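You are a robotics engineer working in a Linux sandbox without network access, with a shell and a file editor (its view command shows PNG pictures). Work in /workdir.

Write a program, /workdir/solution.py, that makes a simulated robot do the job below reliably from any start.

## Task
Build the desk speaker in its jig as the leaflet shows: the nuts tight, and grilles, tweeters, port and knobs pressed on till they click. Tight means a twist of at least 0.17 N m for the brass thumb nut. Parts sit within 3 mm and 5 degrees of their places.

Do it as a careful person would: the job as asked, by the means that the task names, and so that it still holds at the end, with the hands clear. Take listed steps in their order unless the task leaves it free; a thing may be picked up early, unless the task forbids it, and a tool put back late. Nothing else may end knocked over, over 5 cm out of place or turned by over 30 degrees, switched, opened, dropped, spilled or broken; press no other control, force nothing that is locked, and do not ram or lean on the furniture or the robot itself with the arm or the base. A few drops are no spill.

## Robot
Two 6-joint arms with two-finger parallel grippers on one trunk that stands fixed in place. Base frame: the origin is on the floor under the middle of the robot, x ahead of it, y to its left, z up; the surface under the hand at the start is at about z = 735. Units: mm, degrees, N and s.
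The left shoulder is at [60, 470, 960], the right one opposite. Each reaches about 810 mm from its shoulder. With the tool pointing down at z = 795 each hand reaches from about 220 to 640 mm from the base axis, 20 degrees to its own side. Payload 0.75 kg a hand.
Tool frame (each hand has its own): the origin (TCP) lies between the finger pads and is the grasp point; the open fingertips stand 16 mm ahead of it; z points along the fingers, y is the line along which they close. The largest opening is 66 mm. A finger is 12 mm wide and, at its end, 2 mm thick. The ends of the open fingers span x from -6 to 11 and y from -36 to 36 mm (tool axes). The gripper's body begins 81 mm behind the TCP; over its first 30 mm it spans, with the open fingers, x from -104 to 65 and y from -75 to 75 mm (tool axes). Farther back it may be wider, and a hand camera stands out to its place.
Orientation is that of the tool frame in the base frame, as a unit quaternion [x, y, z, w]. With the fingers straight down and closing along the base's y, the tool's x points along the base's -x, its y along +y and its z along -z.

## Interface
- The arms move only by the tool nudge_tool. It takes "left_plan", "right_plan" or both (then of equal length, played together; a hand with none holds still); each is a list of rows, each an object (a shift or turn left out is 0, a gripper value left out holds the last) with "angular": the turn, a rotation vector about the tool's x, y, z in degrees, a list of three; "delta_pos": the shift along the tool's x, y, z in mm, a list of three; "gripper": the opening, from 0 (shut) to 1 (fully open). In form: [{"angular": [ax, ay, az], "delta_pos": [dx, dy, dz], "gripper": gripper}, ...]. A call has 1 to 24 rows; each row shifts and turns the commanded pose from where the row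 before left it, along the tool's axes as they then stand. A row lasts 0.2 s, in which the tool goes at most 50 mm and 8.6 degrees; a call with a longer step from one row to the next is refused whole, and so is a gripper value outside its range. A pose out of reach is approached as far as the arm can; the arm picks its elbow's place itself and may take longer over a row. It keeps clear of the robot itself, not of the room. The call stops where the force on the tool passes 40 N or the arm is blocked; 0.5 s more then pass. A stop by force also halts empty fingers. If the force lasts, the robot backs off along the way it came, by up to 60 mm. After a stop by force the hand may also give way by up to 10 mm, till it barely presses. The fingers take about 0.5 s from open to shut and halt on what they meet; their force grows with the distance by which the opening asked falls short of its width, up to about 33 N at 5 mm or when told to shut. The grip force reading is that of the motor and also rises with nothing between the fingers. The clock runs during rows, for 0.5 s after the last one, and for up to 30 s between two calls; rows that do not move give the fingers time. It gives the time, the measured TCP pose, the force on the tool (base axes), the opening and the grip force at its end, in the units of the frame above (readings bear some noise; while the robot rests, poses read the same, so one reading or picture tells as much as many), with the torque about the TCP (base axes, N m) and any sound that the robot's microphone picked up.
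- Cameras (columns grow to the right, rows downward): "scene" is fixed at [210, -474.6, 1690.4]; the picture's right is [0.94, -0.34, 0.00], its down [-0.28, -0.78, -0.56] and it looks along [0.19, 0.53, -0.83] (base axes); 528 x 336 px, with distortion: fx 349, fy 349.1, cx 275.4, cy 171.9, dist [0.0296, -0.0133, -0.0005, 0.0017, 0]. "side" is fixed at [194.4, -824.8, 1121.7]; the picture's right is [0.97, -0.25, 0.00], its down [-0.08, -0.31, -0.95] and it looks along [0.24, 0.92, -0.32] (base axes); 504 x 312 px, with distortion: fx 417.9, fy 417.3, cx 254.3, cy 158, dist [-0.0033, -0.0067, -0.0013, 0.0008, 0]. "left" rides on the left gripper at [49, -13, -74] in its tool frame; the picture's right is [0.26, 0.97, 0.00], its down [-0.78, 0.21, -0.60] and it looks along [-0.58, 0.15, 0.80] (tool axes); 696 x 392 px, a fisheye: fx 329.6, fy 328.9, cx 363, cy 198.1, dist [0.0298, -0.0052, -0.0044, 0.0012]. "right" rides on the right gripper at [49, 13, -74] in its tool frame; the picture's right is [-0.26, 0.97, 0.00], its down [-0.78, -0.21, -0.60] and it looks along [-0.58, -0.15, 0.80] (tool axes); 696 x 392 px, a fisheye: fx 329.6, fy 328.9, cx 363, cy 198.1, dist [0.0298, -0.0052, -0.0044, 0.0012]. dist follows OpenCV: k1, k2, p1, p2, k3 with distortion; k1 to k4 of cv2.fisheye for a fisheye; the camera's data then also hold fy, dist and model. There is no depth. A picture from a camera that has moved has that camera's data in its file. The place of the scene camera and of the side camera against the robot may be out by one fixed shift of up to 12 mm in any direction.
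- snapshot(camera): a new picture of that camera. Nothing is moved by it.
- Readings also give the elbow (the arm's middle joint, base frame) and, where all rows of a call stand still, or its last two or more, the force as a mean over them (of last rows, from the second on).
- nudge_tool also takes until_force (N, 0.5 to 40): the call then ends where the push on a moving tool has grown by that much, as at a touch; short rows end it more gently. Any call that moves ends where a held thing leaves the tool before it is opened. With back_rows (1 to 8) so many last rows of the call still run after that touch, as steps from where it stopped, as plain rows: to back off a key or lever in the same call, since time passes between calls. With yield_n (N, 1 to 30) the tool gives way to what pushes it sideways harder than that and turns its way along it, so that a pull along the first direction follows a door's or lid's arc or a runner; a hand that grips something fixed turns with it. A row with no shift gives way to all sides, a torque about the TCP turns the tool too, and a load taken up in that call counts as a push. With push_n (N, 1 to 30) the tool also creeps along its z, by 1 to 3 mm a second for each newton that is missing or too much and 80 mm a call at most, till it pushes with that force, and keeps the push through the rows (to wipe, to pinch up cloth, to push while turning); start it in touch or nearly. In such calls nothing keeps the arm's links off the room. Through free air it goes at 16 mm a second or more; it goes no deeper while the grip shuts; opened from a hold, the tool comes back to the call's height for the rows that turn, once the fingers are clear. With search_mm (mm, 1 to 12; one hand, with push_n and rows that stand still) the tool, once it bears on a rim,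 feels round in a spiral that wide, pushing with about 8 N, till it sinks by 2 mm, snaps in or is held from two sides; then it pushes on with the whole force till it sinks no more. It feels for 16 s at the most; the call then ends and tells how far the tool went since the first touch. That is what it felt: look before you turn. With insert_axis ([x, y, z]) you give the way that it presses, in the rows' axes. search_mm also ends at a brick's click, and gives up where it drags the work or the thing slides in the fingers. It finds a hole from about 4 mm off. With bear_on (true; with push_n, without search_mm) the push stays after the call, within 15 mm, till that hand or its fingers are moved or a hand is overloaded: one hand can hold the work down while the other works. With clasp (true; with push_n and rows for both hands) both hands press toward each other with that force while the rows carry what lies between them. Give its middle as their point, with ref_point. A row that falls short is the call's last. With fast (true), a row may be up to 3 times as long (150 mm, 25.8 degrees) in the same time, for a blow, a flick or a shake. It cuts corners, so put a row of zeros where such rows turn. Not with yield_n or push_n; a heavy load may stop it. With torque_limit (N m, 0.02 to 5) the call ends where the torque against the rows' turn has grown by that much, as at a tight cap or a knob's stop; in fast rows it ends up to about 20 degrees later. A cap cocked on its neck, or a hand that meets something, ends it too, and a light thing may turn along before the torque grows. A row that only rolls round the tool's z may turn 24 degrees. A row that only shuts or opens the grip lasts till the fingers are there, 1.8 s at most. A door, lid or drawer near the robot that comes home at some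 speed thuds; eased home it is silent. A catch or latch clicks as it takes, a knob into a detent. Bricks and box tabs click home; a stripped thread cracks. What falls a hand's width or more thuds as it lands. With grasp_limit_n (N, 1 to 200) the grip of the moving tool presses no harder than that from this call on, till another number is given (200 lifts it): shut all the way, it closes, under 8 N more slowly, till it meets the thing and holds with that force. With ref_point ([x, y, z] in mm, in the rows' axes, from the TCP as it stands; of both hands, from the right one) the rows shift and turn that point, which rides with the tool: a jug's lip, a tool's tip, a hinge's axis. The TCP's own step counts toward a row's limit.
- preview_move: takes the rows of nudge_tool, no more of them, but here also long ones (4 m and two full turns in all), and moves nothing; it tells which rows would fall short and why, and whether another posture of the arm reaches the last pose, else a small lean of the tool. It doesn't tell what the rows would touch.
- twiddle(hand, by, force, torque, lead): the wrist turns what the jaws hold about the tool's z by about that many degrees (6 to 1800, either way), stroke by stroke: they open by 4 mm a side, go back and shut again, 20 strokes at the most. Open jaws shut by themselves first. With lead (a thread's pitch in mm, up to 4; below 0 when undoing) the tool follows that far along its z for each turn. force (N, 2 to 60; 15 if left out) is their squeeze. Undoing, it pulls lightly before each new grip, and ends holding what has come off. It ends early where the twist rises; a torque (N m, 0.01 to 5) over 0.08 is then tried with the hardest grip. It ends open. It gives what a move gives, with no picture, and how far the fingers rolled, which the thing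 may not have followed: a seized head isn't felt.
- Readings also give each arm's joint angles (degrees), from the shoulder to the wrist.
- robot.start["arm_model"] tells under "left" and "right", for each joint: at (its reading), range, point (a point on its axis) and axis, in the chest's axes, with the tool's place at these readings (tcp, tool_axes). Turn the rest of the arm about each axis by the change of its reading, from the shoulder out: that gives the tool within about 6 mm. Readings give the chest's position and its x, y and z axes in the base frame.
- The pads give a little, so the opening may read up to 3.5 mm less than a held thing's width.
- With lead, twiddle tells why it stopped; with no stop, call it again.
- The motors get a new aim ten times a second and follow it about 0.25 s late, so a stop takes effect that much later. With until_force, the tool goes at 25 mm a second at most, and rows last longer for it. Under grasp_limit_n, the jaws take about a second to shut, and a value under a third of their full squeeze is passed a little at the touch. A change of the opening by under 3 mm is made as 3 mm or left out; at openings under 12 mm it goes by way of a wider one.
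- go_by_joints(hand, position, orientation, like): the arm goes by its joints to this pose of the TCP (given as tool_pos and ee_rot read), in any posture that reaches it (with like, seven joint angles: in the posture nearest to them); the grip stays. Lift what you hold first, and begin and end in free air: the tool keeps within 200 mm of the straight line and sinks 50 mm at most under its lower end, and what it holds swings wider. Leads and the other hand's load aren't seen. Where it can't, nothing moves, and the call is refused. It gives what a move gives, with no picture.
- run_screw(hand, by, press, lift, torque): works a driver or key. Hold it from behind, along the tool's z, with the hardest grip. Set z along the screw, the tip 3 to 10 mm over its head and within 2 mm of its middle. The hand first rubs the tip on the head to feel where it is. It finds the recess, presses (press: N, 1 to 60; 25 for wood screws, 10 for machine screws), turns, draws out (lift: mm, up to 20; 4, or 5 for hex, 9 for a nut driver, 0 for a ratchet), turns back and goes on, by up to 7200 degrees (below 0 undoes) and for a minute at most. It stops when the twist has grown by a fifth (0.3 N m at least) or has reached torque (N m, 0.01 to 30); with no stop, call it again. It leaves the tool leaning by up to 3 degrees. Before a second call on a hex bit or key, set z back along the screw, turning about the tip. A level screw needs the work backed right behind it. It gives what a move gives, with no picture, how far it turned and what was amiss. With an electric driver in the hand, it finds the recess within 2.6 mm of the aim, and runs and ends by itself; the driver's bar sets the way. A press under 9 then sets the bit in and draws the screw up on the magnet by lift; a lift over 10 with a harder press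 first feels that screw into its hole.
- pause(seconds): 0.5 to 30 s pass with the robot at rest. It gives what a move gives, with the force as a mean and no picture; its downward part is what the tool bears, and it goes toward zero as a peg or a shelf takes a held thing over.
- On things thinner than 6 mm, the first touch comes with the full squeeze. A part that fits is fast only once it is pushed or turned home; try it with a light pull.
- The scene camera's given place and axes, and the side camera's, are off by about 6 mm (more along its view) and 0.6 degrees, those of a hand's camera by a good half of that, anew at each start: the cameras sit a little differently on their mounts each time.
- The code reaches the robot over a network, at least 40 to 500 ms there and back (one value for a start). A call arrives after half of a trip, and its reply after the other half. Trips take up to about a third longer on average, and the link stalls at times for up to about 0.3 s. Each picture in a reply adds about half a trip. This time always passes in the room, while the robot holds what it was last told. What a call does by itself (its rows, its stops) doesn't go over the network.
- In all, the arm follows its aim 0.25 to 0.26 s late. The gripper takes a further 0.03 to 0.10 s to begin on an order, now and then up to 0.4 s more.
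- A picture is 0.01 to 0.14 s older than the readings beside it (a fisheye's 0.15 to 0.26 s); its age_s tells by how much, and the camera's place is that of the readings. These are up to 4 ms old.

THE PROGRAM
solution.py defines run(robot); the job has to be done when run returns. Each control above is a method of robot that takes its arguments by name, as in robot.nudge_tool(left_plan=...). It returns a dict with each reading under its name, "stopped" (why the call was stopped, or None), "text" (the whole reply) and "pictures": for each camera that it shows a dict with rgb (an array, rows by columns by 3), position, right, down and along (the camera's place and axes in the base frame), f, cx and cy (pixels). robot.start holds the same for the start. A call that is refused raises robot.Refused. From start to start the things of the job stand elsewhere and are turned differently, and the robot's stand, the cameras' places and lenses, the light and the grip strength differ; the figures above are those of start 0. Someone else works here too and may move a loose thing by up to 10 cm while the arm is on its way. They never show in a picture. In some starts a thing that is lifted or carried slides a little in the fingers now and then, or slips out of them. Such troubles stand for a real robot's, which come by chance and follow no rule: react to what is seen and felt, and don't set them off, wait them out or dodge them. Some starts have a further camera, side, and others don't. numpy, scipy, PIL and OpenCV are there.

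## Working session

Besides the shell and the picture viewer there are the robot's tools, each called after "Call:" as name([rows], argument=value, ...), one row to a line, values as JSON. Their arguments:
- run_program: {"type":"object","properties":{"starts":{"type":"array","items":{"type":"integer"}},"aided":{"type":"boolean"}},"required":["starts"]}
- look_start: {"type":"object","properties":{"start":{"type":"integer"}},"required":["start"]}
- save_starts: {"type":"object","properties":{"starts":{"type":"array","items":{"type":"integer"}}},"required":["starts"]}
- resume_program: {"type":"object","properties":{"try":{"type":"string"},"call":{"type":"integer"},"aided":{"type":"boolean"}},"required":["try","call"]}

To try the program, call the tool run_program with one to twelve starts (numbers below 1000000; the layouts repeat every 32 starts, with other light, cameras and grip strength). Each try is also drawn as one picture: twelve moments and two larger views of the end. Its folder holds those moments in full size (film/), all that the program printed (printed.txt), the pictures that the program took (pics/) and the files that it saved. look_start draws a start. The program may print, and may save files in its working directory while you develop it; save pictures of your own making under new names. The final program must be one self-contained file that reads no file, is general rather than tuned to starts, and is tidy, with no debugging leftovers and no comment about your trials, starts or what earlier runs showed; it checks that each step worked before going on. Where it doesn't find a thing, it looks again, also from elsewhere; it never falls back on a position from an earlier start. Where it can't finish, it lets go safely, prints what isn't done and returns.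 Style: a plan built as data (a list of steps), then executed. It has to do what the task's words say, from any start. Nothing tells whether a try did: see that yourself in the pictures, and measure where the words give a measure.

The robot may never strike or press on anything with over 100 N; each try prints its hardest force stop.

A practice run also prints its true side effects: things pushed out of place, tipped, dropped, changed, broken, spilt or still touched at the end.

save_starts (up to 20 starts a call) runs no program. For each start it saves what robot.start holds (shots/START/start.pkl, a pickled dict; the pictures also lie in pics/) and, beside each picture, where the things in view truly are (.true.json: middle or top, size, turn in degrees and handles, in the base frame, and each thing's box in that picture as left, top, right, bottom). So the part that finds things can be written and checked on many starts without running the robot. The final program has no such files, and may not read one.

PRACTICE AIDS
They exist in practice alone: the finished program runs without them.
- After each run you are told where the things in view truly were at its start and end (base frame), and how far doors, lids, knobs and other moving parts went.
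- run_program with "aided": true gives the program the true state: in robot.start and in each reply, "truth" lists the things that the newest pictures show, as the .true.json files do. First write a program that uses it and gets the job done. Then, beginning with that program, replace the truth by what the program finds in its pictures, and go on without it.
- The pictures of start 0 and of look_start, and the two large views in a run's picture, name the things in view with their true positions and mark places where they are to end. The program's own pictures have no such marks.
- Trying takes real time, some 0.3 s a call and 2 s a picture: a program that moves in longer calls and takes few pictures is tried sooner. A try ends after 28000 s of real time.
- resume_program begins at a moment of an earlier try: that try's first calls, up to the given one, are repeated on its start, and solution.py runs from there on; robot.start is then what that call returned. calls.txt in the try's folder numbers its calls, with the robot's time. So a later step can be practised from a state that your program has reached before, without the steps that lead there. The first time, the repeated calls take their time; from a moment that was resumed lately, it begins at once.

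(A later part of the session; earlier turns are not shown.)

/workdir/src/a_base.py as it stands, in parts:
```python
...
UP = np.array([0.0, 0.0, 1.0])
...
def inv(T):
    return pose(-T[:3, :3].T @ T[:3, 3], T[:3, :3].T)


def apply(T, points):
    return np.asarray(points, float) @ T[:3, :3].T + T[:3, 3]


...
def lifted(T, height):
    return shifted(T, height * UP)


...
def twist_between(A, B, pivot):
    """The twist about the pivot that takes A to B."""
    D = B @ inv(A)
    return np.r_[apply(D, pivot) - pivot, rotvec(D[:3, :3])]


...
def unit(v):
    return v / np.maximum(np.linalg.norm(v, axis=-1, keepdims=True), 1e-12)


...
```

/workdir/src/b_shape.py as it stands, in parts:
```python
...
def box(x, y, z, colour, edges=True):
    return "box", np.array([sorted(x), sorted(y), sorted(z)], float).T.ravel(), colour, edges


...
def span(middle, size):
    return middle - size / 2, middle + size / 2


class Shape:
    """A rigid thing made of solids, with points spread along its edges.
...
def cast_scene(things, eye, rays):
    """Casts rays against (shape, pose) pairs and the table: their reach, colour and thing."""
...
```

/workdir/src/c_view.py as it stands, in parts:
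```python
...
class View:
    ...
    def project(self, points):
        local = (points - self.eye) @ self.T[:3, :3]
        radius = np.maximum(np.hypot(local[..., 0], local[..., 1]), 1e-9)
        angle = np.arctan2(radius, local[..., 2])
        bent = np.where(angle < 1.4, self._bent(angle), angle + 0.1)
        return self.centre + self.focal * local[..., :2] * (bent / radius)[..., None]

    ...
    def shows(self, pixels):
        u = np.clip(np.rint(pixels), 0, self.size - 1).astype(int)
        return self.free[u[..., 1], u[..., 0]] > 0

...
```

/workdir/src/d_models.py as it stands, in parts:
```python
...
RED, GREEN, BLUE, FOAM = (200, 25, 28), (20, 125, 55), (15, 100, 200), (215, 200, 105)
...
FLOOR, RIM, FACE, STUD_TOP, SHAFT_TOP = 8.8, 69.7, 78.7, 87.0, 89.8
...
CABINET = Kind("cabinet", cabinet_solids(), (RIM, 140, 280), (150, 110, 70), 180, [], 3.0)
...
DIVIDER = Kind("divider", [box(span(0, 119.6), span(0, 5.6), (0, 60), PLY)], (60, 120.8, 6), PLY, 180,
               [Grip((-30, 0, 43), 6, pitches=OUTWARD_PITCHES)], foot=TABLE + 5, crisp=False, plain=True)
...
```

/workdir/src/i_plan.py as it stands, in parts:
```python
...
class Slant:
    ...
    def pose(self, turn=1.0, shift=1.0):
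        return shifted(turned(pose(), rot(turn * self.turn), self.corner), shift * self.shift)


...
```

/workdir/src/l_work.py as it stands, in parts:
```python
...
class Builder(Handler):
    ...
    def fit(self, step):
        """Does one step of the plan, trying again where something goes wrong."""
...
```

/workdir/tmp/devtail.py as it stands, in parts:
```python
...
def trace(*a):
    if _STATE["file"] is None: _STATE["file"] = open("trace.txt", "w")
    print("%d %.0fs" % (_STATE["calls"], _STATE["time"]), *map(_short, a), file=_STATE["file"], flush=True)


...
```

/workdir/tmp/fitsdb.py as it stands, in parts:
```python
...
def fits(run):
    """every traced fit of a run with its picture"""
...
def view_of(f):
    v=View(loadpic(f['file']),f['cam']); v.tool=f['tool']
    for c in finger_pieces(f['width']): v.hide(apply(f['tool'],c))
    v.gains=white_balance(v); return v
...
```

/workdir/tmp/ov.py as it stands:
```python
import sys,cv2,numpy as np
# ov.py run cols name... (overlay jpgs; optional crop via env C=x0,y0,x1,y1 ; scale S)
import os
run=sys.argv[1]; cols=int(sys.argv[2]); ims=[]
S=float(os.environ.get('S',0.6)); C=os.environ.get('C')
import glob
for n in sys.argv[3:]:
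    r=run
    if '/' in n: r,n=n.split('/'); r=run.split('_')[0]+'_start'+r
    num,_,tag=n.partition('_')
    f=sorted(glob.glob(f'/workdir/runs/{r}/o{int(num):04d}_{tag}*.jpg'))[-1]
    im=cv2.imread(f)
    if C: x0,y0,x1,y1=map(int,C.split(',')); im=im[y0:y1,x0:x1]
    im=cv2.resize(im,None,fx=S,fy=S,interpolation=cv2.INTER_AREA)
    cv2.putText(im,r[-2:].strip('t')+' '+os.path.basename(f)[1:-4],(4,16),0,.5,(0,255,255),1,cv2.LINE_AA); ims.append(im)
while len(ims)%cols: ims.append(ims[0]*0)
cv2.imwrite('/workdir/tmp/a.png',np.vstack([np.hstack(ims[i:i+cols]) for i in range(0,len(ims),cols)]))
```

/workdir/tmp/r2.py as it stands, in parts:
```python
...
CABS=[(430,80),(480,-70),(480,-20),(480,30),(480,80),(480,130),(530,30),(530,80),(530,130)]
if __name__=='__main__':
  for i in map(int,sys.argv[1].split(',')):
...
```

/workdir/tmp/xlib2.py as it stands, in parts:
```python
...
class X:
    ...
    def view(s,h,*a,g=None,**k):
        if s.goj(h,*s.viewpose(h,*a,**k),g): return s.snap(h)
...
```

View /workdir/tmp/a.png

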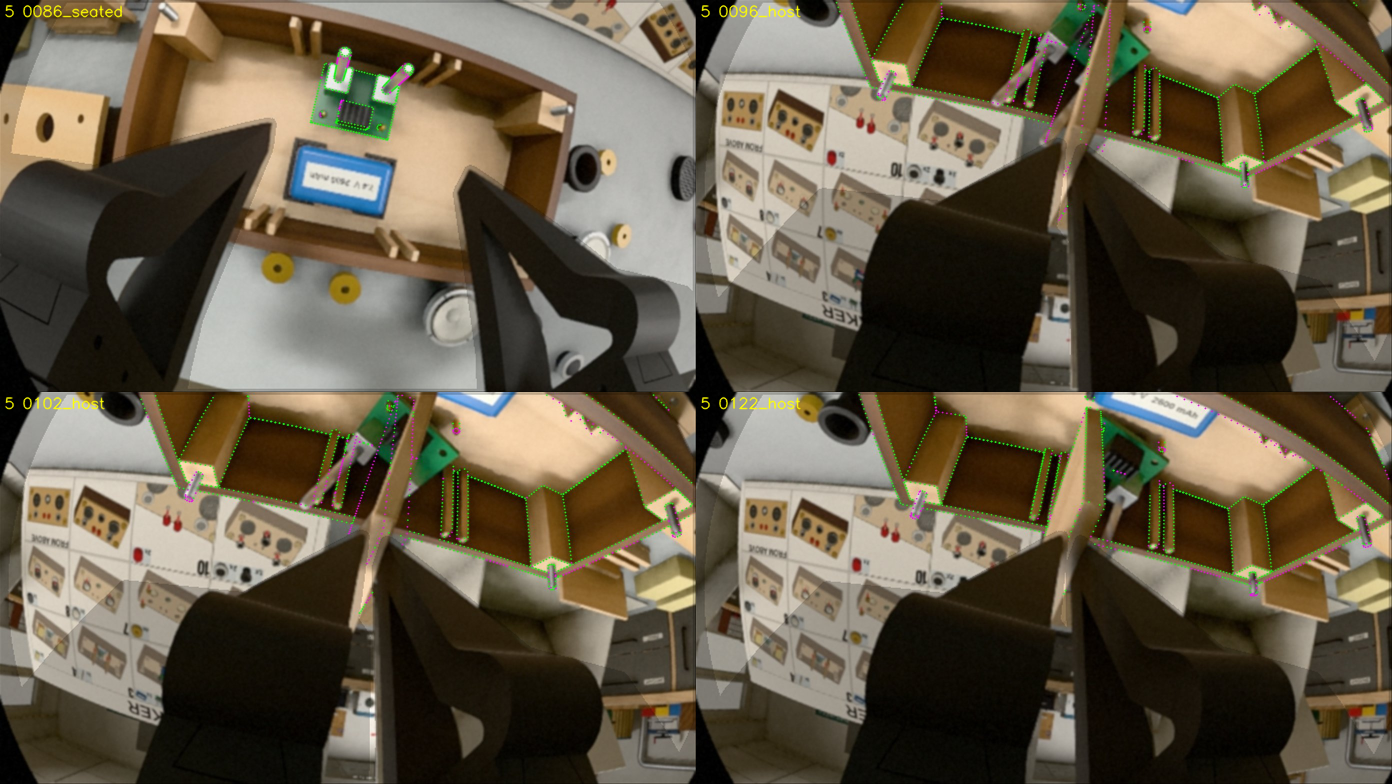

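```bash
cd /workdir; head -c 700 shots/0/pics/000_scene.true.json; echo; for s in 5 7 12 19 23 24 26 27 16; do echo $s $(grep -E "seated pad" runs/014_start$s/trace.txt | cut -d' ' -f1); done; python - <<'E'
import pickle,glob
for d in sorted(glob.glob('/workdir/runs/*/log.pkl')):
    L=pickle.load(open(d,'rb'))
    if any(isinstance(e,dict) and 'truth' in e.get('reply',{}) for e in L): print(d,end=' ')
E
```

```text
{"time_s": 0.0, "things": [{"name": "battery pack", "centre": [319.0, 266.0, 744.0], "size": [66.0, 37.0, 19.0], "yaw": 20.0, "tilt": 0, "foot_top_z": [735.0, 754.0], "box": [223, 143, 242, 162]}, {"name": "control amplifier", "centre": [321.0, 65.0, 775.0], "size": [56.0, 44.0, 81.0], "yaw": -80.0, "tilt": 0, "foot_top_z": [735.0, 816.0]}, {"name": "ply divider", "centre": [548.0, 385.0, 770.0], "size": [121.0, 6.0, 60.0], "yaw": -90.0, "tilt": 0, "foot_top_z": [740.0, 800.0], "box": [277, 90, 291, 124]}, {"name": "damping pad", "centre": [545.0, 579.0, 749.0], "size": [46.0, 78.0, 28.0], "yaw": 102.0, "tilt": 0, "foot_top_z": [735.0, 763.0], "box": [259, 70, 276, 87]}, {"name": "ply divide
5 312 334
7 246 271
12 253 278
19 182 224
23 149 174
24 146 171
26 236 261
27 199 221
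16 409
```

```bash
cd /workdir; S=0.5 python tmp/ov.py 014_start5 3 312_seated 334_seated 7/246_seated 7/271_seated 19/182_seated 23/174_seated 24/146_seated 26/261_seated 27/221_seated; python - <<'E'
import cv2,numpy as np
ims=[cv2.imread(f'/workdir/runs/014_start{s}/film.png')[600:1000] for s in (5,7,12,23,26,27)]
cv2.imwrite('/workdir/tmp/b.png',np.vstack([np.hstack([a[:,:640] for a in ims[i:i+2]]) for i in (0,2,4)]))
E
```

```text
(no output)
```

View /workdir/tmp/a.png

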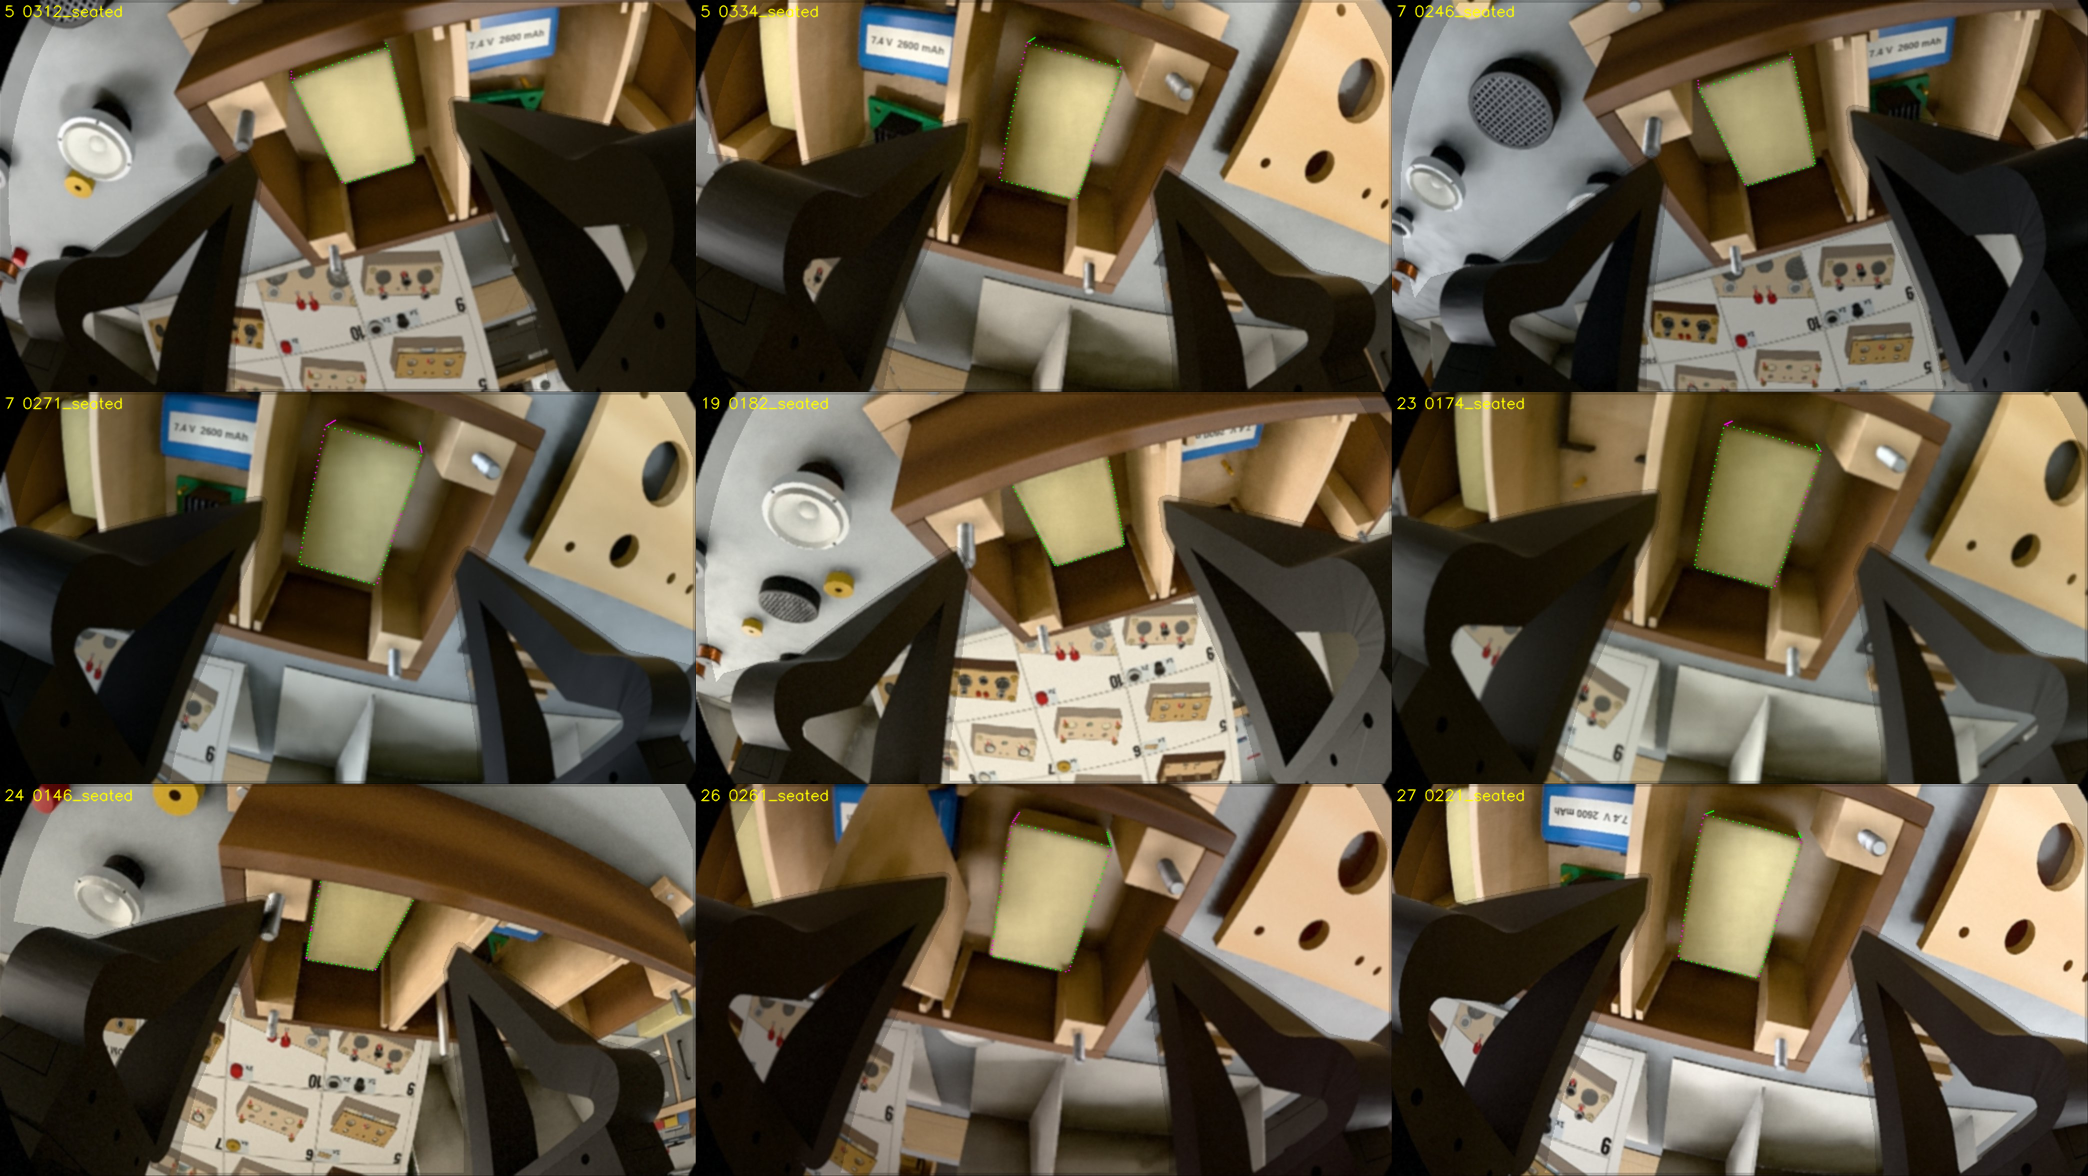

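View /workdir/tmp/b.png

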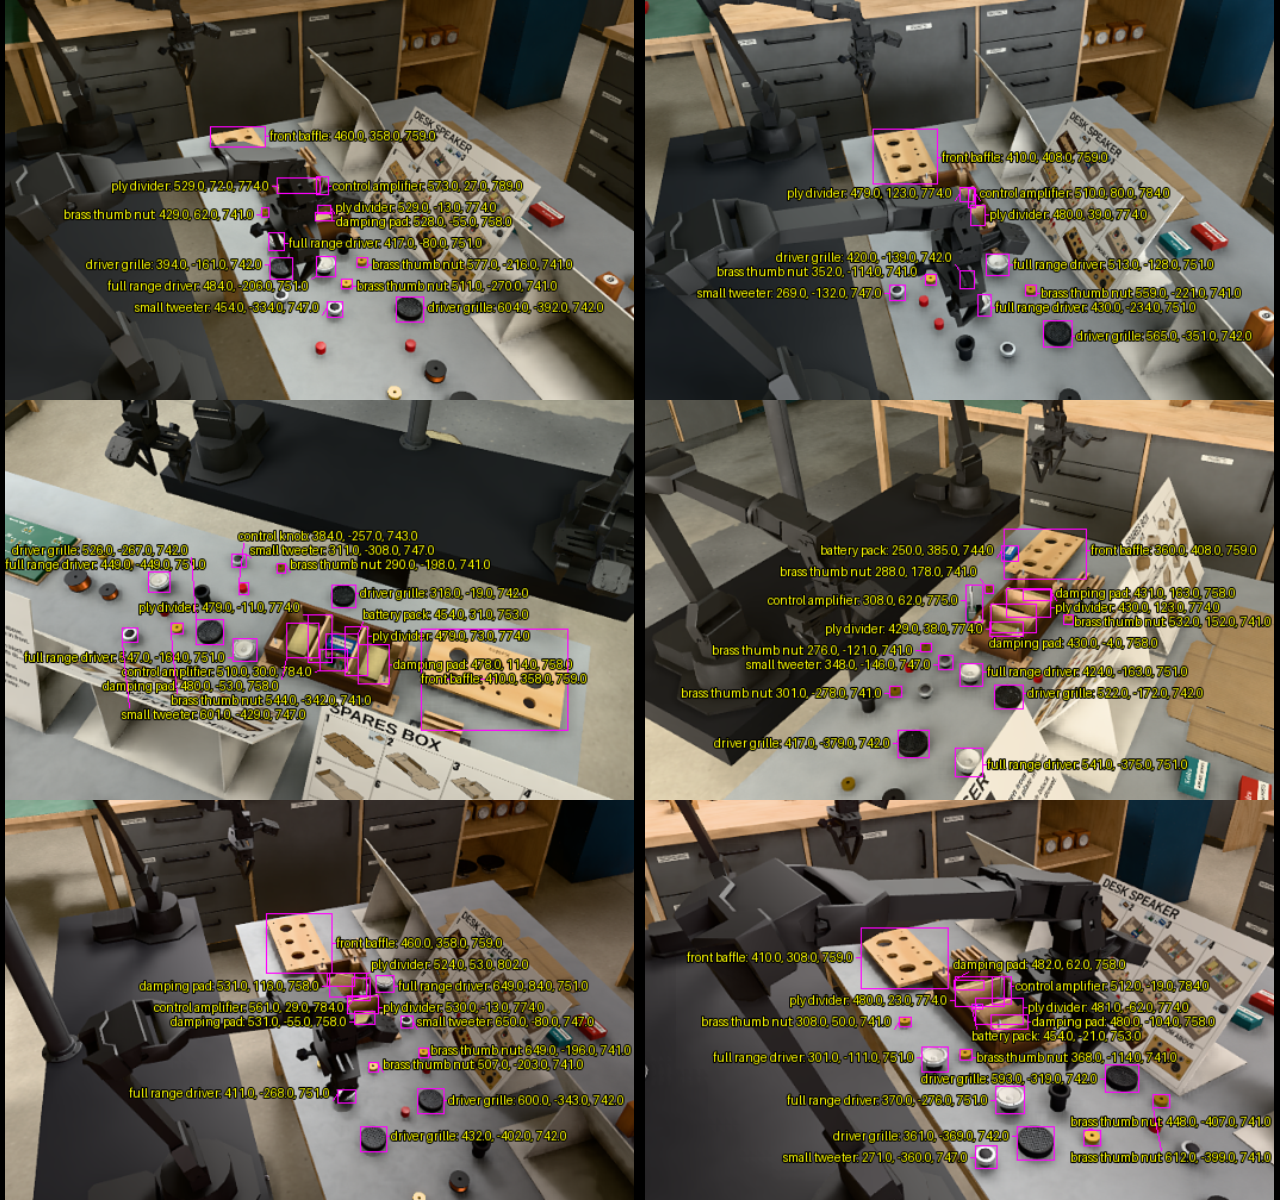

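```bash
cd /workdir; for s in 5 7 12 19 23 24 26 27 16; do awk -v s=$s '/ feed /{f=$0} / held pad/{h=$0} /line up/{l=$0} /seated pad/{print s, "LU", l; print "   ", h; print "   ", f; print "   ", $0}' runs/014_start$s/trace.txt | cut -c1-130; done; S=0.5 C=300,0,1100,560 python tmp/ov.py 014_start5 4 $(for p in 5:312 5:334 7:246 7:271 19:182 24:146 26:261 27:221; do s=${p%:*}; c=${p#*:}; echo $s/$(awk -v c=$c '/ held pad/ && $1<c {h=$1} END{print h}' runs/014_start$s/trace.txt)_held; done)
```

```text
5 LU 300 567s line up [-2.01 -1.40 0.66 -0.83 1.21 1.10]
    300 567s held pad 0.54 49 [0.19 -0.14 4.73 -0.22 -1.52 1.02] 0.52 [0.13 -0.24 5.18 -0.10 -1.77 0.79]
    307 579s feed -2.00 [0.61 -0.31 -1.09 -0.15 -0.17 0.00]
    312 586s seated pad 0.94 80 0.87 [-1.66 -0.35 -0.57 -0.82 -0.28 1.05]
5 LU 324 610s line up [-2.98 0.37 -3.06 -0.09 1.87 -0.48]
    324 610s held pad 0.62 53 [-1.57 0.01 -0.92 0.19 -2.03 -0.18] 0.63 [-1.57 0.02 -0.89 0.21 -2.14 -0.20]
    331 623s feed -2.00 [-1.43 0.84 -3.95 0.24 0.36 -0.01]
    334 627s seated pad 0.76 71 0.66 [-1.88 0.76 -2.56 1.61 -1.45 0.77]
7 LU 233 496s line up [0.13 0.38 0.47 -0.10 0.24 0.10]
    233 496s held pad 0.53 46 [-0.03 -0.14 0.49 -0.25 -0.45 0.15] 0.56 [0.30 0.26 -1.28 -0.15 -1.54 -0.19]
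    241 512s feed -2.00 [0.69 -0.30 -0.53 0.18 -0.07 -0.12]
    246 519s seated pad 0.91 77 0.85 [-0.12 0.89 -0.60 -0.76 1.31 0.75]
7 LU 260 549s line up [0.00 0.58 -0.47 -0.11 0.51 0.21]
    260 549s held pad 0.72 41 [0.02 -0.01 -0.21 0.12 -0.42 0.02] 0.72 [0.02 -0.01 -0.19 0.09 -0.46 0.04]
    268 565s feed -2.00 [-0.74 0.58 -3.76 0.10 0.25 -0.15]
    271 570s seated pad 0.65 63 0.59 [-1.67 -0.85 -2.26 2.75 1.03 0.45]
12 LU 243 464s line up [-0.29 1.17 1.39 -0.20 0.47 -0.00]
    243 464s held pad 0.66 57 [-0.27 -0.05 0.20 -0.01 -0.38 -0.05] 0.66 [-0.31 -0.06 0.25 0.02 -0.44 -0.07]
    250 477s feed -2.00 [0.46 0.67 -1.88 0.27 -0.14 0.29]
    253 481s seated pad 0.81 84 0.76 [0.24 1.17 -0.40 -1.56 0.04 -0.15]
12 LU 264 505s line up [-2.35 -0.19 -4.45 0.28 1.77 0.39]
    264 505s held pad 0.52 44 [-0.69 -0.08 -1.15 0.10 -1.53 0.39] 0.56 [-0.64 -0.07 -1.28 0.12 -1.77 0.39]
    273 520s feed -2.00 [0.13 0.61 -0.46 -0.06 -0.06 -0.21]
    278 527s seated pad 0.75 72 0.65 [-0.50 -0.51 -2.86 1.51 -1.35 0.38]
19 LU 171 407s line up [0.60 -0.60 -1.06 -0.18 -0.25 0.21]
    171 407s held pad 0.52 44 [0.01 -0.04 -0.01 0.01 0.08 0.08] 0.51 [0.01 -0.04 -0.02 0.01 0.09 0.09]
    177 420s feed -1.04 [2.04 1.52 3.27 0.32 -0.54 0.68]
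    182 428s seated pad 1.00 62 0.96 [0.60 3.03 -0.03 -0.36 -0.11 1.53]
19 LU 212 500s line up [-0.25 1.57 0.55 0.21 -0.42 0.29]
    212 500s held pad 0.52 42 [-0.05 -0.02 2.64 -0.03 0.51 0.22] 0.51 [-2.42 -0.06 3.86 0.06 0.83 0.24]
    219 515s feed 2.81 [-0.14 1.12 5.30 0.23 -0.22 0.24]
    224 523s seated pad 0.62 53 0.46 [-4.27 0.39 27.0 1.02 -7.53 1.69]
23 LU 137 275s line up [0.90 2.65 -4.08 0.30 0.77 0.36]
    137 275s held pad 0.58 50 [1.25 -0.58 -0.52 0.04 -0.96 0.12] 0.60 [1.23 -0.57 -0.54 -0.08 -1.10 0.12]
    144 288s feed -2.00 [-0.22 1.02 -4.52 0.31 0.08 0.11]
    149 296s seated pad 0.74 84 0.66 [-0.91 -0.04 0.74 0.13 0.47 0.52]
23 LU 161 320s line up [-0.83 2.48 -6.96 0.16 0.79 -0.04]
    161 320s held pad 0.54 38 [1.24 0.01 -2.94 0.03 -1.00 0.12] 0.54 [1.24 0.01 -2.99 0.06 -1.09 0.13]
    171 338s feed -2.00 [-0.31 0.67 -1.76 0.18 0.08 0.05]
    174 343s seated pad 0.77 73 0.70 [2.53 -0.81 -2.54 1.16 -2.76 0.54]
24 LU 133 282s line up [-1.69 0.94 1.58 -0.67 0.14 0.27]
    133 282s held pad 0.52 46 [-0.69 -0.91 1.33 -0.12 -0.35 -0.12] 0.52 [-0.71 -0.92 1.44 -0.17 -0.28 -0.09]
    141 297s feed -2.00 [0.12 -0.21 -2.33 0.05 -0.06 -0.19]
    146 304s seated pad 0.93 65 0.91 [2.67 1.23 -0.52 0.25 0.32 -0.12]
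24 LU 158 329s line up [0.37 0.93 1.60 -0.53 -0.63 0.36]
    158 329s held pad 0.42 35 [-0.30 -0.91 -0.31 -0.06 0.26 0.05] 0.44 [-0.28 -0.92 -0.31 -0.03 0.34 0.04]
    166 343s feed -0.88 [1.52 -1.30 4.88 -0.37 0.06 0.08]
    171 350s seated pad 0.76 22 0.41 [0.00 -0.53 0.01 0.13 0.01 0.61]
26 LU 223 474s line up [-0.35 -0.68 -0.66 0.03 -0.06 -0.06]
    223 474s held pad 0.56 44 [-0.13 -0.01 0.13 0.05 0.15 0.03] 0.61 [-1.06 0.13 1.95 -0.10 -2.39 0.40]
    231 490s feed -2.00 [-0.98 0.18 -1.60 -0.07 0.21 0.17]
    236 497s seated pad 0.89 78 0.79 [0.26 0.75 -0.76 0.21 -0.21 -0.14]
26 LU 248 524s line up [-1.25 -0.42 0.01 -0.02 0.67 0.22]
    248 524s held pad 0.63 55 [0.05 -0.02 1.23 0.21 -0.83 0.45] 0.63 [0.04 -0.01 1.37 0.20 -0.90 0.41]
    256 539s feed -2.00 [-0.10 0.63 -3.12 0.08 -0.04 -0.10]
    261 547s seated pad 0.71 68 0.64 [1.35 2.65 -3.32 1.15 -1.83 1.41]
27 LU 190 437s line up [-0.85 1.18 1.30 0.08 0.11 0.07]
    190 437s held pad 0.42 36 [0.78 -0.08 -0.16 0.05 -0.46 -0.06] 0.59 [-2.53 -0.12 0.21 0.12 -0.14 0.02]
    196 449s feed -2.00 [-1.08 -1.12 -3.08 -0.31 0.36 -0.21]
    199 454s seated pad 0.80 84 0.74 [-0.70 0.52 -0.34 -1.92 -0.11 -0.78]
27 LU 210 479s line up [-1.02 -0.30 -3.75 0.17 0.20 0.47]
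    210 479s held pad 0.55 48 [-1.03 0.14 -2.45 0.04 -0.30 0.07] 0.54 [-1.02 0.14 -2.53 0.03 -0.26 0.09]
    218 495s feed -2.00 [0.61 -1.06 -2.11 -0.06 -0.06 -0.06]
    221 500s seated pad 0.81 78 0.75 [2.28 -2.70 -2.24 0.60 -1.83 0.20]
16 LU 397 760s line up [0.44 1.98 -1.28 0.19 -0.47 0.22]
    397 760s held pad 0.59 43 [-0.29 -0.16 0.50 -0.06 -0.14 0.13] 0.59 [-0.30 -0.16 0.51 -0.05 -0.16 0.12]
    406 776s feed -2.00 [-1.37 -1.30 -2.60 -0.32 0.38 0.38]
    409 782s seated pad 0.79 77 0.72 [2.32 -0.52 -0.48 -0.59 -0.70 0.54]
```

View /workdir/tmp/a.png

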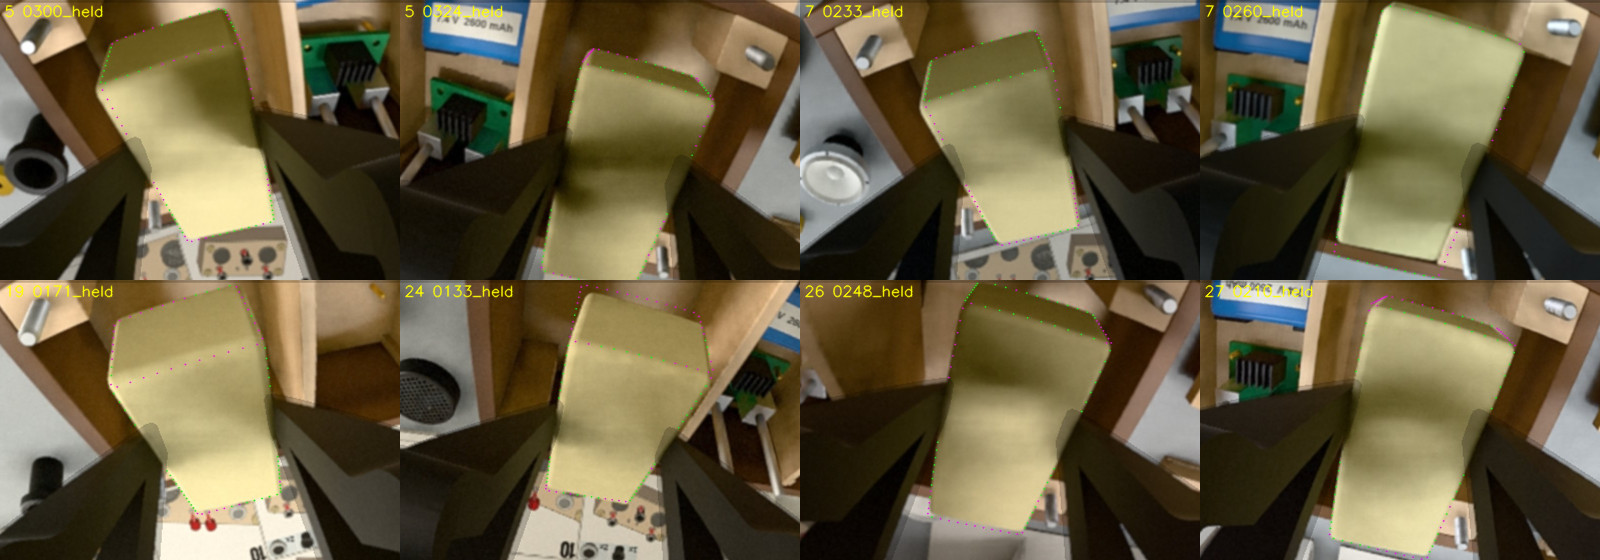

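```bash
cd /workdir; cat tmp/dev.py; ls runs/014_start5/pics | head -5; S=1.0 C=400,0,1000,560 python tmp/ov.py 014_start5 3 300_held 23/161_held 16/397_held 24/133_held 27/210_held 12/243_held;  for s in 26 27 23; do grep -E " down " runs/014_start$s/trace.txt | tail -4; done
```

```text
import sys,glob,pickle,json,time
for f in sorted(glob.glob('/workdir/src/[a-z]_*.py')): exec(compile(open(f).read(),f,'exec'))
np.set_printoptions(suppress=True,precision=2,linewidth=200)
def loadpic(f):
    p=json.load(open(f.replace('.png','.json')))
    p={k:(np.array(v) if isinstance(v,list) else v) for k,v in p.items()}
    p['rgb']=cv2.imread(f)[...,::-1].copy(); return p
def campose(p): return pose(p['position'],Rotation.from_matrix(np.array([p['right'],p['down'],p['along']]).T).as_matrix())
def overlay(view,things,s=2,box=None,others=(),gamma=.8,rgb=None):
    im=view.image if rgb is None else rgb
    im=(255*(np.clip(im,0,255)/255.)**gamma*np.where(view.free,1,.8)[...,None]).astype(np.uint8)[...,::-1]
    x0,y0,x1,y1=box or (0,0,*view.size)
    z=cv2.warpAffine(im,np.array([[s,0,-x0*s],[0,s,-y0*s]],float),(int((x1-x0)*s),int((y1-y0)*s)),flags=cv2.INTER_CUBIC)
    for i,(sh,T) in enumerate(things):
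        rows,st=sh.seen(view,T,[t for j,t in enumerate(things) if j!=i]+list(others),most=5000)
        if not len(rows): continue
        px,n=view.normals(apply(T,rows[:,:3]),rows[:,3:6]@T[:3,:3].T); off,m=view.edge_offsets(px,n,st,2)
        for p,o,k in zip(px,off,m): cv2.circle(z,tuple(np.rint((p-[x0,y0])*s*16).astype(int)),14,(0,255,0) if abs(o)<1 and k>.02 else (255,0,255),-1,cv2.LINE_AA,4)
    return z
def tile(ims,cols,out='/workdir/tmp/a.png'):
    ims=list(ims)
    while len(ims)%cols: ims.append(np.zeros_like(ims[0]))
    cv2.imwrite(out,np.vstack([np.hstack(ims[i:i+cols]) for i in range(0,len(ims),cols)]))
def trace(*a): print(*[np.round(x,2) if isinstance(x,(float,np.ndarray)) else x for x in a])
NAMES={'amplifier':'control amplifier','battery':'battery pack','divider':'ply divider','pad':'damping pad','baffle':'front baffle','nut':'brass thumb nut','driver':'full range driver','grille':'driver grille','tweeter':'small tweeter'}
def trace_fit(*a): pass
000_left.json
000_left.png
000_right.json
000_right.png
000_scene.json
285 593s down [-4.16 -0.56 -5.30]
286 594s LOST pad the fingers came down on something
294 610s down [-4.16 -0.56 -6.10]
295 612s LOST pad the fingers came down on something
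241 542s down [-2.81 0.97 -5.98]
242 544s LOST pad the fingers came down on something
249 559s down [-3.14 1.02 -7.41]
250 560s LOST pad the fingers came down on something
195 383s down [-2.18 -0.23 -5.71]
196 385s LOST pad the fingers came down on something
203 399s down [-1.93 -0.15 -5.88]
204 400s LOST pad the fingers came down on something
```

View /workdir/tmp/a.png

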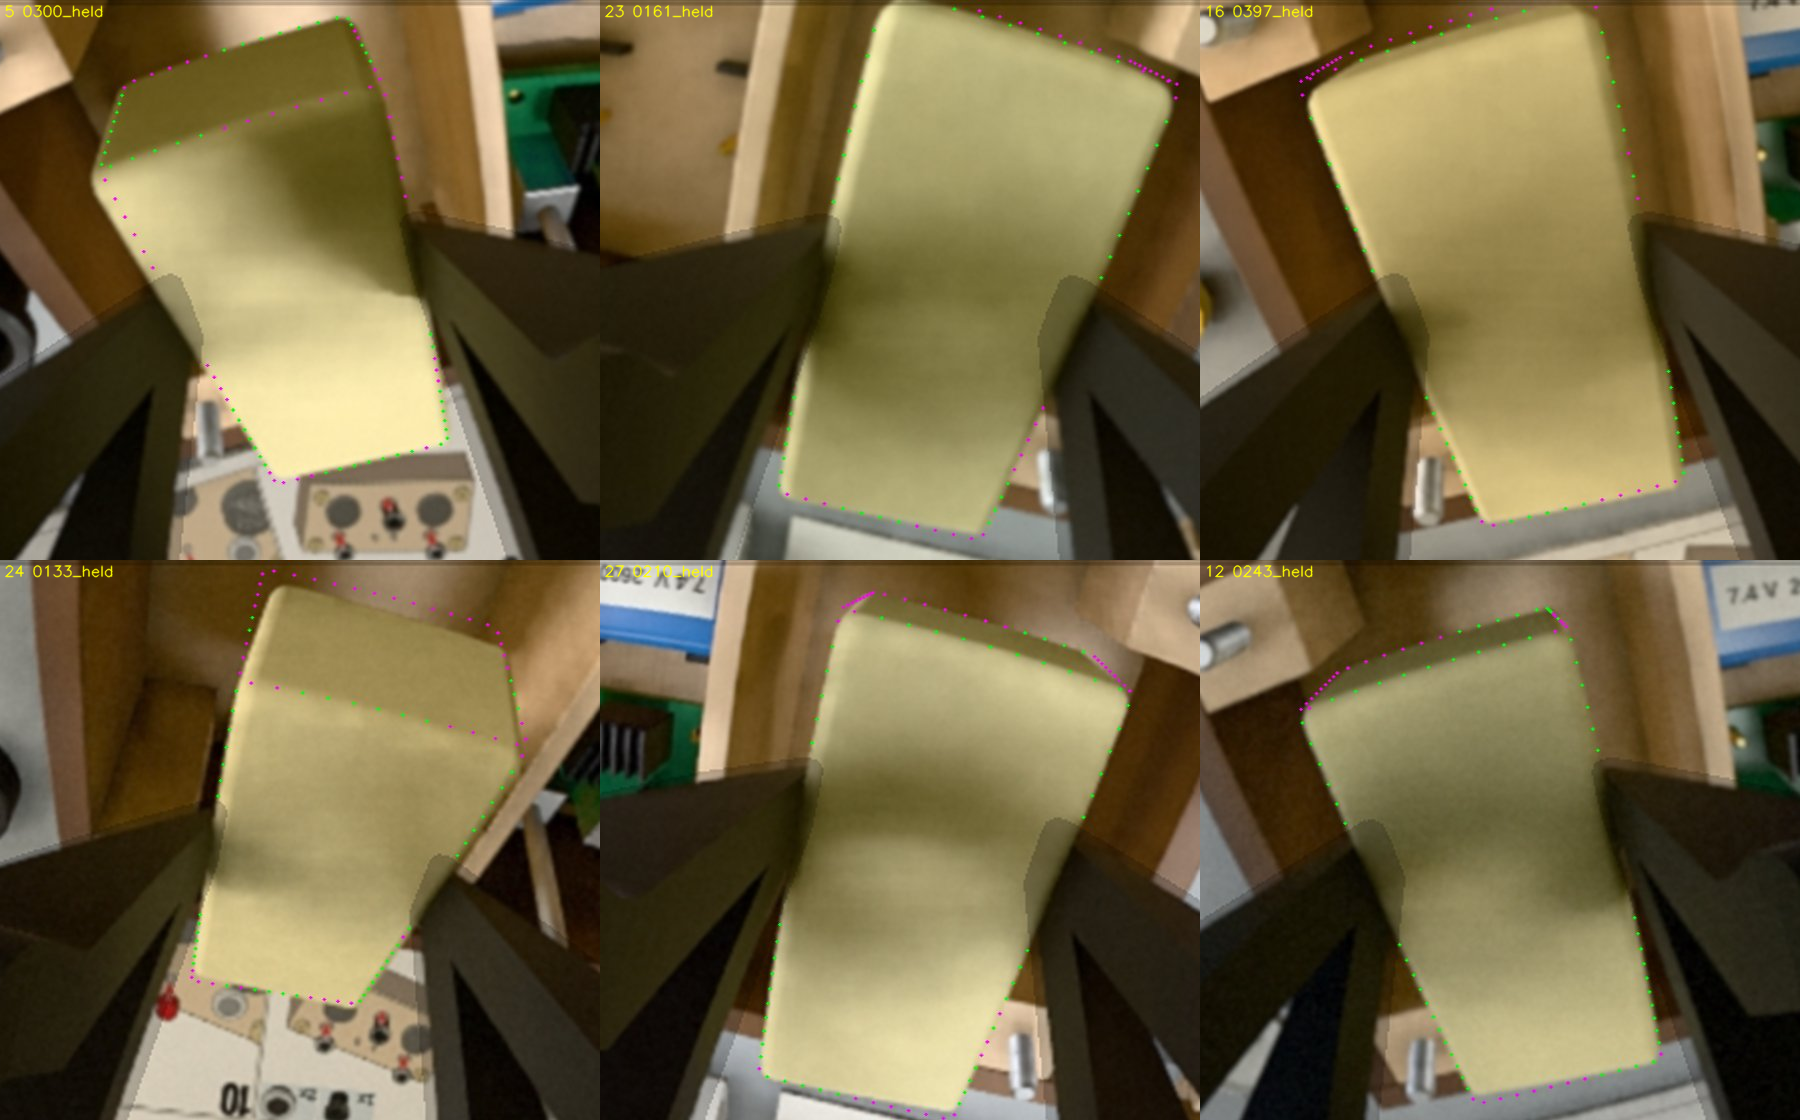

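```bash
cd /workdir; ls runs/014_start5/pics/*.png | tail -12; tail -3 runs/014_start5/calls.txt | cut -c1-200; cat tmp/fitsdb.py; cat tmp/ed.py; cat tmp/build.py
```

```text
runs/014_start5/pics/283_left.png
runs/014_start5/pics/292_left.png
runs/014_start5/pics/294_left.png
runs/014_start5/pics/312_left.png
runs/014_start5/pics/314_left.png
runs/014_start5/pics/323_left.png
runs/014_start5/pics/331_right.png
runs/014_start5/pics/340_right.png
runs/014_start5/pics/352_right.png
runs/014_start5/pics/357_left.png
runs/014_start5/pics/365_left.png
runs/014_start5/pics/376_left.png
334 627.3 s snapshot
335 631.3 s nudge_tool
336 632.4 s nudge_tool
from dev import *
import os,re
def fits(run):
    """every traced fit of a run with its picture"""
    L=pickle.load(open(f'/workdir/runs/{run}/log.pkl','rb')); files=sorted(f for f in glob.glob(f'/workdir/runs/{run}/pics/*.png') if not os.path.basename(f).startswith('000'))
    tr={}
    for l in open(f'/workdir/runs/{run}/trace.txt'):
        w=l.split()
        if w[2] in('sight','check','held'): tr[(int(w[0]),w[2])]=w[3]
    k=-1; out=[]; width={}
    for l in L:
        if l.get('name')=='snapshot' and 'reply' in l: k+=1
        if 'reply' in l: width.update({h:l['reply'][h+'_width'] for h in SIDES if h+'_width' in l['reply']})
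        if 'fit' in l: out.append(dict(l,run=run,file=files[k],width=width[l['side']],name=tr.get((l['call'],l['fit'] if l['fit']!='host' else 'held'))))
    return out
def view_of(f):
    v=View(loadpic(f['file']),f['cam']); v.tool=f['tool']
    for c in finger_pieces(f['width']): v.hide(apply(f['tool'],c))
    v.gains=white_balance(v); return v
def crop(f,T,z,half,size=330,things=None):
    v=view_of(f); c=v.project(apply(T,(0,0,z))); r=max(12,half*329/np.linalg.norm(apply(T,(0,0,z))-v.eye)); s=size/2/r
    if things: im=overlay(v,things,s,(c[0]-r,c[1]-r,c[0]+r+1,c[1]+r+1))[:size,:size]
    else:
        im=(255*(loadpic(f['file'])['rgb']/255.)**.75).astype(np.uint8)[...,::-1]
        im=cv2.warpAffine(im,np.array([[s,0,-(c[0]-r)*s],[0,s,-(c[1]-r)*s]]),(size,size),flags=cv2.INTER_CUBIC)
    im=np.ascontiguousarray(im); cv2.putText(im,'%s %d %s'%(f['run'][4:].replace('start',''),f['call'],f['fit']),(3,12),0,.42,(0,255,255),1); return im
R8=[f'008_start{s}' for s in (0,16,5,9,23,2)]
def sub(f,a,b):
    f='/workdir/src/'+f+'.py'; s=open(f).read(); assert s.count(a)==1,(f,a,s.count(a)); open(f,'w').write(s.replace(a,b))
def block(f,a,b,new):
    f='/workdir/src/'+f+'.py'; s=open(f).read(); assert s.count(a)==1,(f,a,s.count(a)); i=s.index(a); j=s.index(b,i+1) if b else len(s); open(f,'w').write(s[:i]+new+s[j:])
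"""build.py [final] [start:steps ...]"""
import sys,glob,pickle,re,ast
src=''.join(open(f).read() for f in sorted(glob.glob('/workdir/src/[a-z]_*.py')))
if sys.argv[1:2]==['final']:
    lines=src.split('\n'); drop=set()
    for n in ast.walk(ast.parse(src)):
        if isinstance(n,ast.Expr) and isinstance(n.value,ast.Call) and getattr(n.value.func,'id','').startswith('trace'): drop|=set(range(n.lineno-1,n.end_lineno))
    src='\n'.join(l for i,l in enumerate(lines) if i not in drop)
else:
    steps={}
    for a in sys.argv[1:]:
        s,l,*v=a.split(':'); st=pickle.load(open(f'/workdir/shots/{s}/start.pkl','rb'))
        steps[tuple(round(v) for v in st['left_tool_pos'])]=([int(i) for i in l.split(',') if i] if l!='all' else list(range(20)),v)
    src+=open('/workdir/tmp/devtail.py').read()+f'\n\n_STEPS = {steps}\n'
compile(src,'solution.py','exec'); open('/workdir/solution.py','w').write(src)
```

```bash
cd /workdir; cat > tmp/pad1.py <<'E'
from fitsdb import *
class Cushion(Shape):
    def __init__(self,size,radius,colour,crease=1.0):
        super().__init__([box(span(0,size[0]),span(0,size[1]),(0,size[2]),colour)],3.0)
        self.radius,self.middle,self.crease=radius,size[2]/2*UP,crease
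        self.core=Shape([box(span(0,size[0]-2*radius),span(0,size[1]-2*radius),(radius,size[2]-radius),colour)],2.0).rigid_edges
    def seen(self,view,T,others=(),most=None):
        points,tangents=self.core[:,:3],self.core[:,3:6]
        sight=apply(inv(T),view.eye)-points
        corner=np.sign(points-self.middle)*(1-np.abs(tangents))
        facing=(sight*corner>self.radius).sum(1)
        out=unit(np.cross(sight,tangents)); out*=np.sign((out*corner).sum(1))[:,None]
        out[facing==2]=unit(corner[facing==2])
        rows=np.c_[points+self.radius*out,tangents][(facing==1)|(facing==2)&(self.crease>0)]
        points=apply(T,rows[:,:3])
        reach=cast_scene([(self,lifted(T,-500)),*others],view.eye,unit(points-view.eye))[0]
        rows=rows[view.shows(view.project(points))&(reach>np.linalg.norm(points-view.eye,axis=1)-3)]
        return rows,np.zeros((len(rows),3))
D=[]
for s in (5,7,12,19,23,24,26,27,16):
    run=f'014_start{s}'; F=fits(run); T=[l.split() for l in open(f'/workdir/runs/{run}/trace.txt')]
    for i,t in enumerate(T):
        if t[2:4]==['seated','pad'] and float(t[6])>.5:
            c=int(t[0]); hc=max(int(u[0]) for u in T[:i] if u[2:4]==['held','pad'])
            feed=[u for u in T[:i] if u[2]=='feed'][-1]; feed=np.array([float(x.strip('[]')) for x in feed[4:]])
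            g=lambda c,tag:[f for f in F if f['call']==c and f['fit']==tag][0]
            D.append(dict(s=s,c=c,seated=g(c,'seated'),host=g(c,'host'),held=g(hc,'held'),feed=feed))
for d in D: d['v']=view_of(d['seated']); d['vh']=view_of(d['held'])
def check(d,sh,lee=(3,3,.3,.2,.2,3)):
    cab=d['host']['poses'][0]; y=np.sign(apply(inv(cab),d['seated']['poses'][0][:3,3])[1])*84.5; T=cab@pose((0,y,FLOOR))
    oth=[(CABINET.shape,cab)]+[(DIVIDER.shape,cab@pose((0,k,FLOOR))) for k in(42,-42)]
    f=d['v'].fit(sh,T,np.array(lee),apply(T,14*UP),oth,(8,5,3,2)); return f,twist_between(T,f.T,apply(T,14*UP)),oth
if __name__=='__main__':
  for size,r in [((78,46,28),x) for x in (1,2,3,4)]:
    sh=Cushion(size,r,FOAM); R=[check(d,sh,(3,3,4,3,3,3)) for d in D]; Q=[check(d,sh) for d in D]
    print(size,r,'free share %.2f'%np.mean([f.share for f,_,_ in R]),'z',np.array([t[2] for _,t,_ in R]).round(1),'flat share %.2f'%np.mean([f.share for f,_,_ in Q]))
E
cd tmp; python pad1.py
```

```text
(78, 46, 28) 1 free share 0.89 z [-2.5 -3.9 -2.5 -7.6 -2.6 -4.  -1.7 -1.6 -5.4 -2.1 -2.5 -2.8 -2.4 -3.7 -3.1] flat share 0.70
(78, 46, 28) 2 free share 0.88 z [-1.6 -1.8 -1.4 -6.5 -1.4 -2.3 -0.8 -0.5 -1.9 -1.4 -1.5 -1.4 -1.2 -1.9 -1.7] flat share 0.82
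(78, 46, 28) 3 free share 0.87 z [-0.5 -0.2 -0.5 -5.8 -0.1 -1.   0.1  0.7 -0.9 -0.6 -0.6  0.2  0.  -1.5 -0.4] flat share 0.80
(78, 46, 28) 4 free share 0.86 z [ 0.5  0.8  0.5 -5.2  1.   0.5  1.   1.8 -2.3  0.1  0.3  1.6  0.9 -0.8  0.8] flat share 0.75
```

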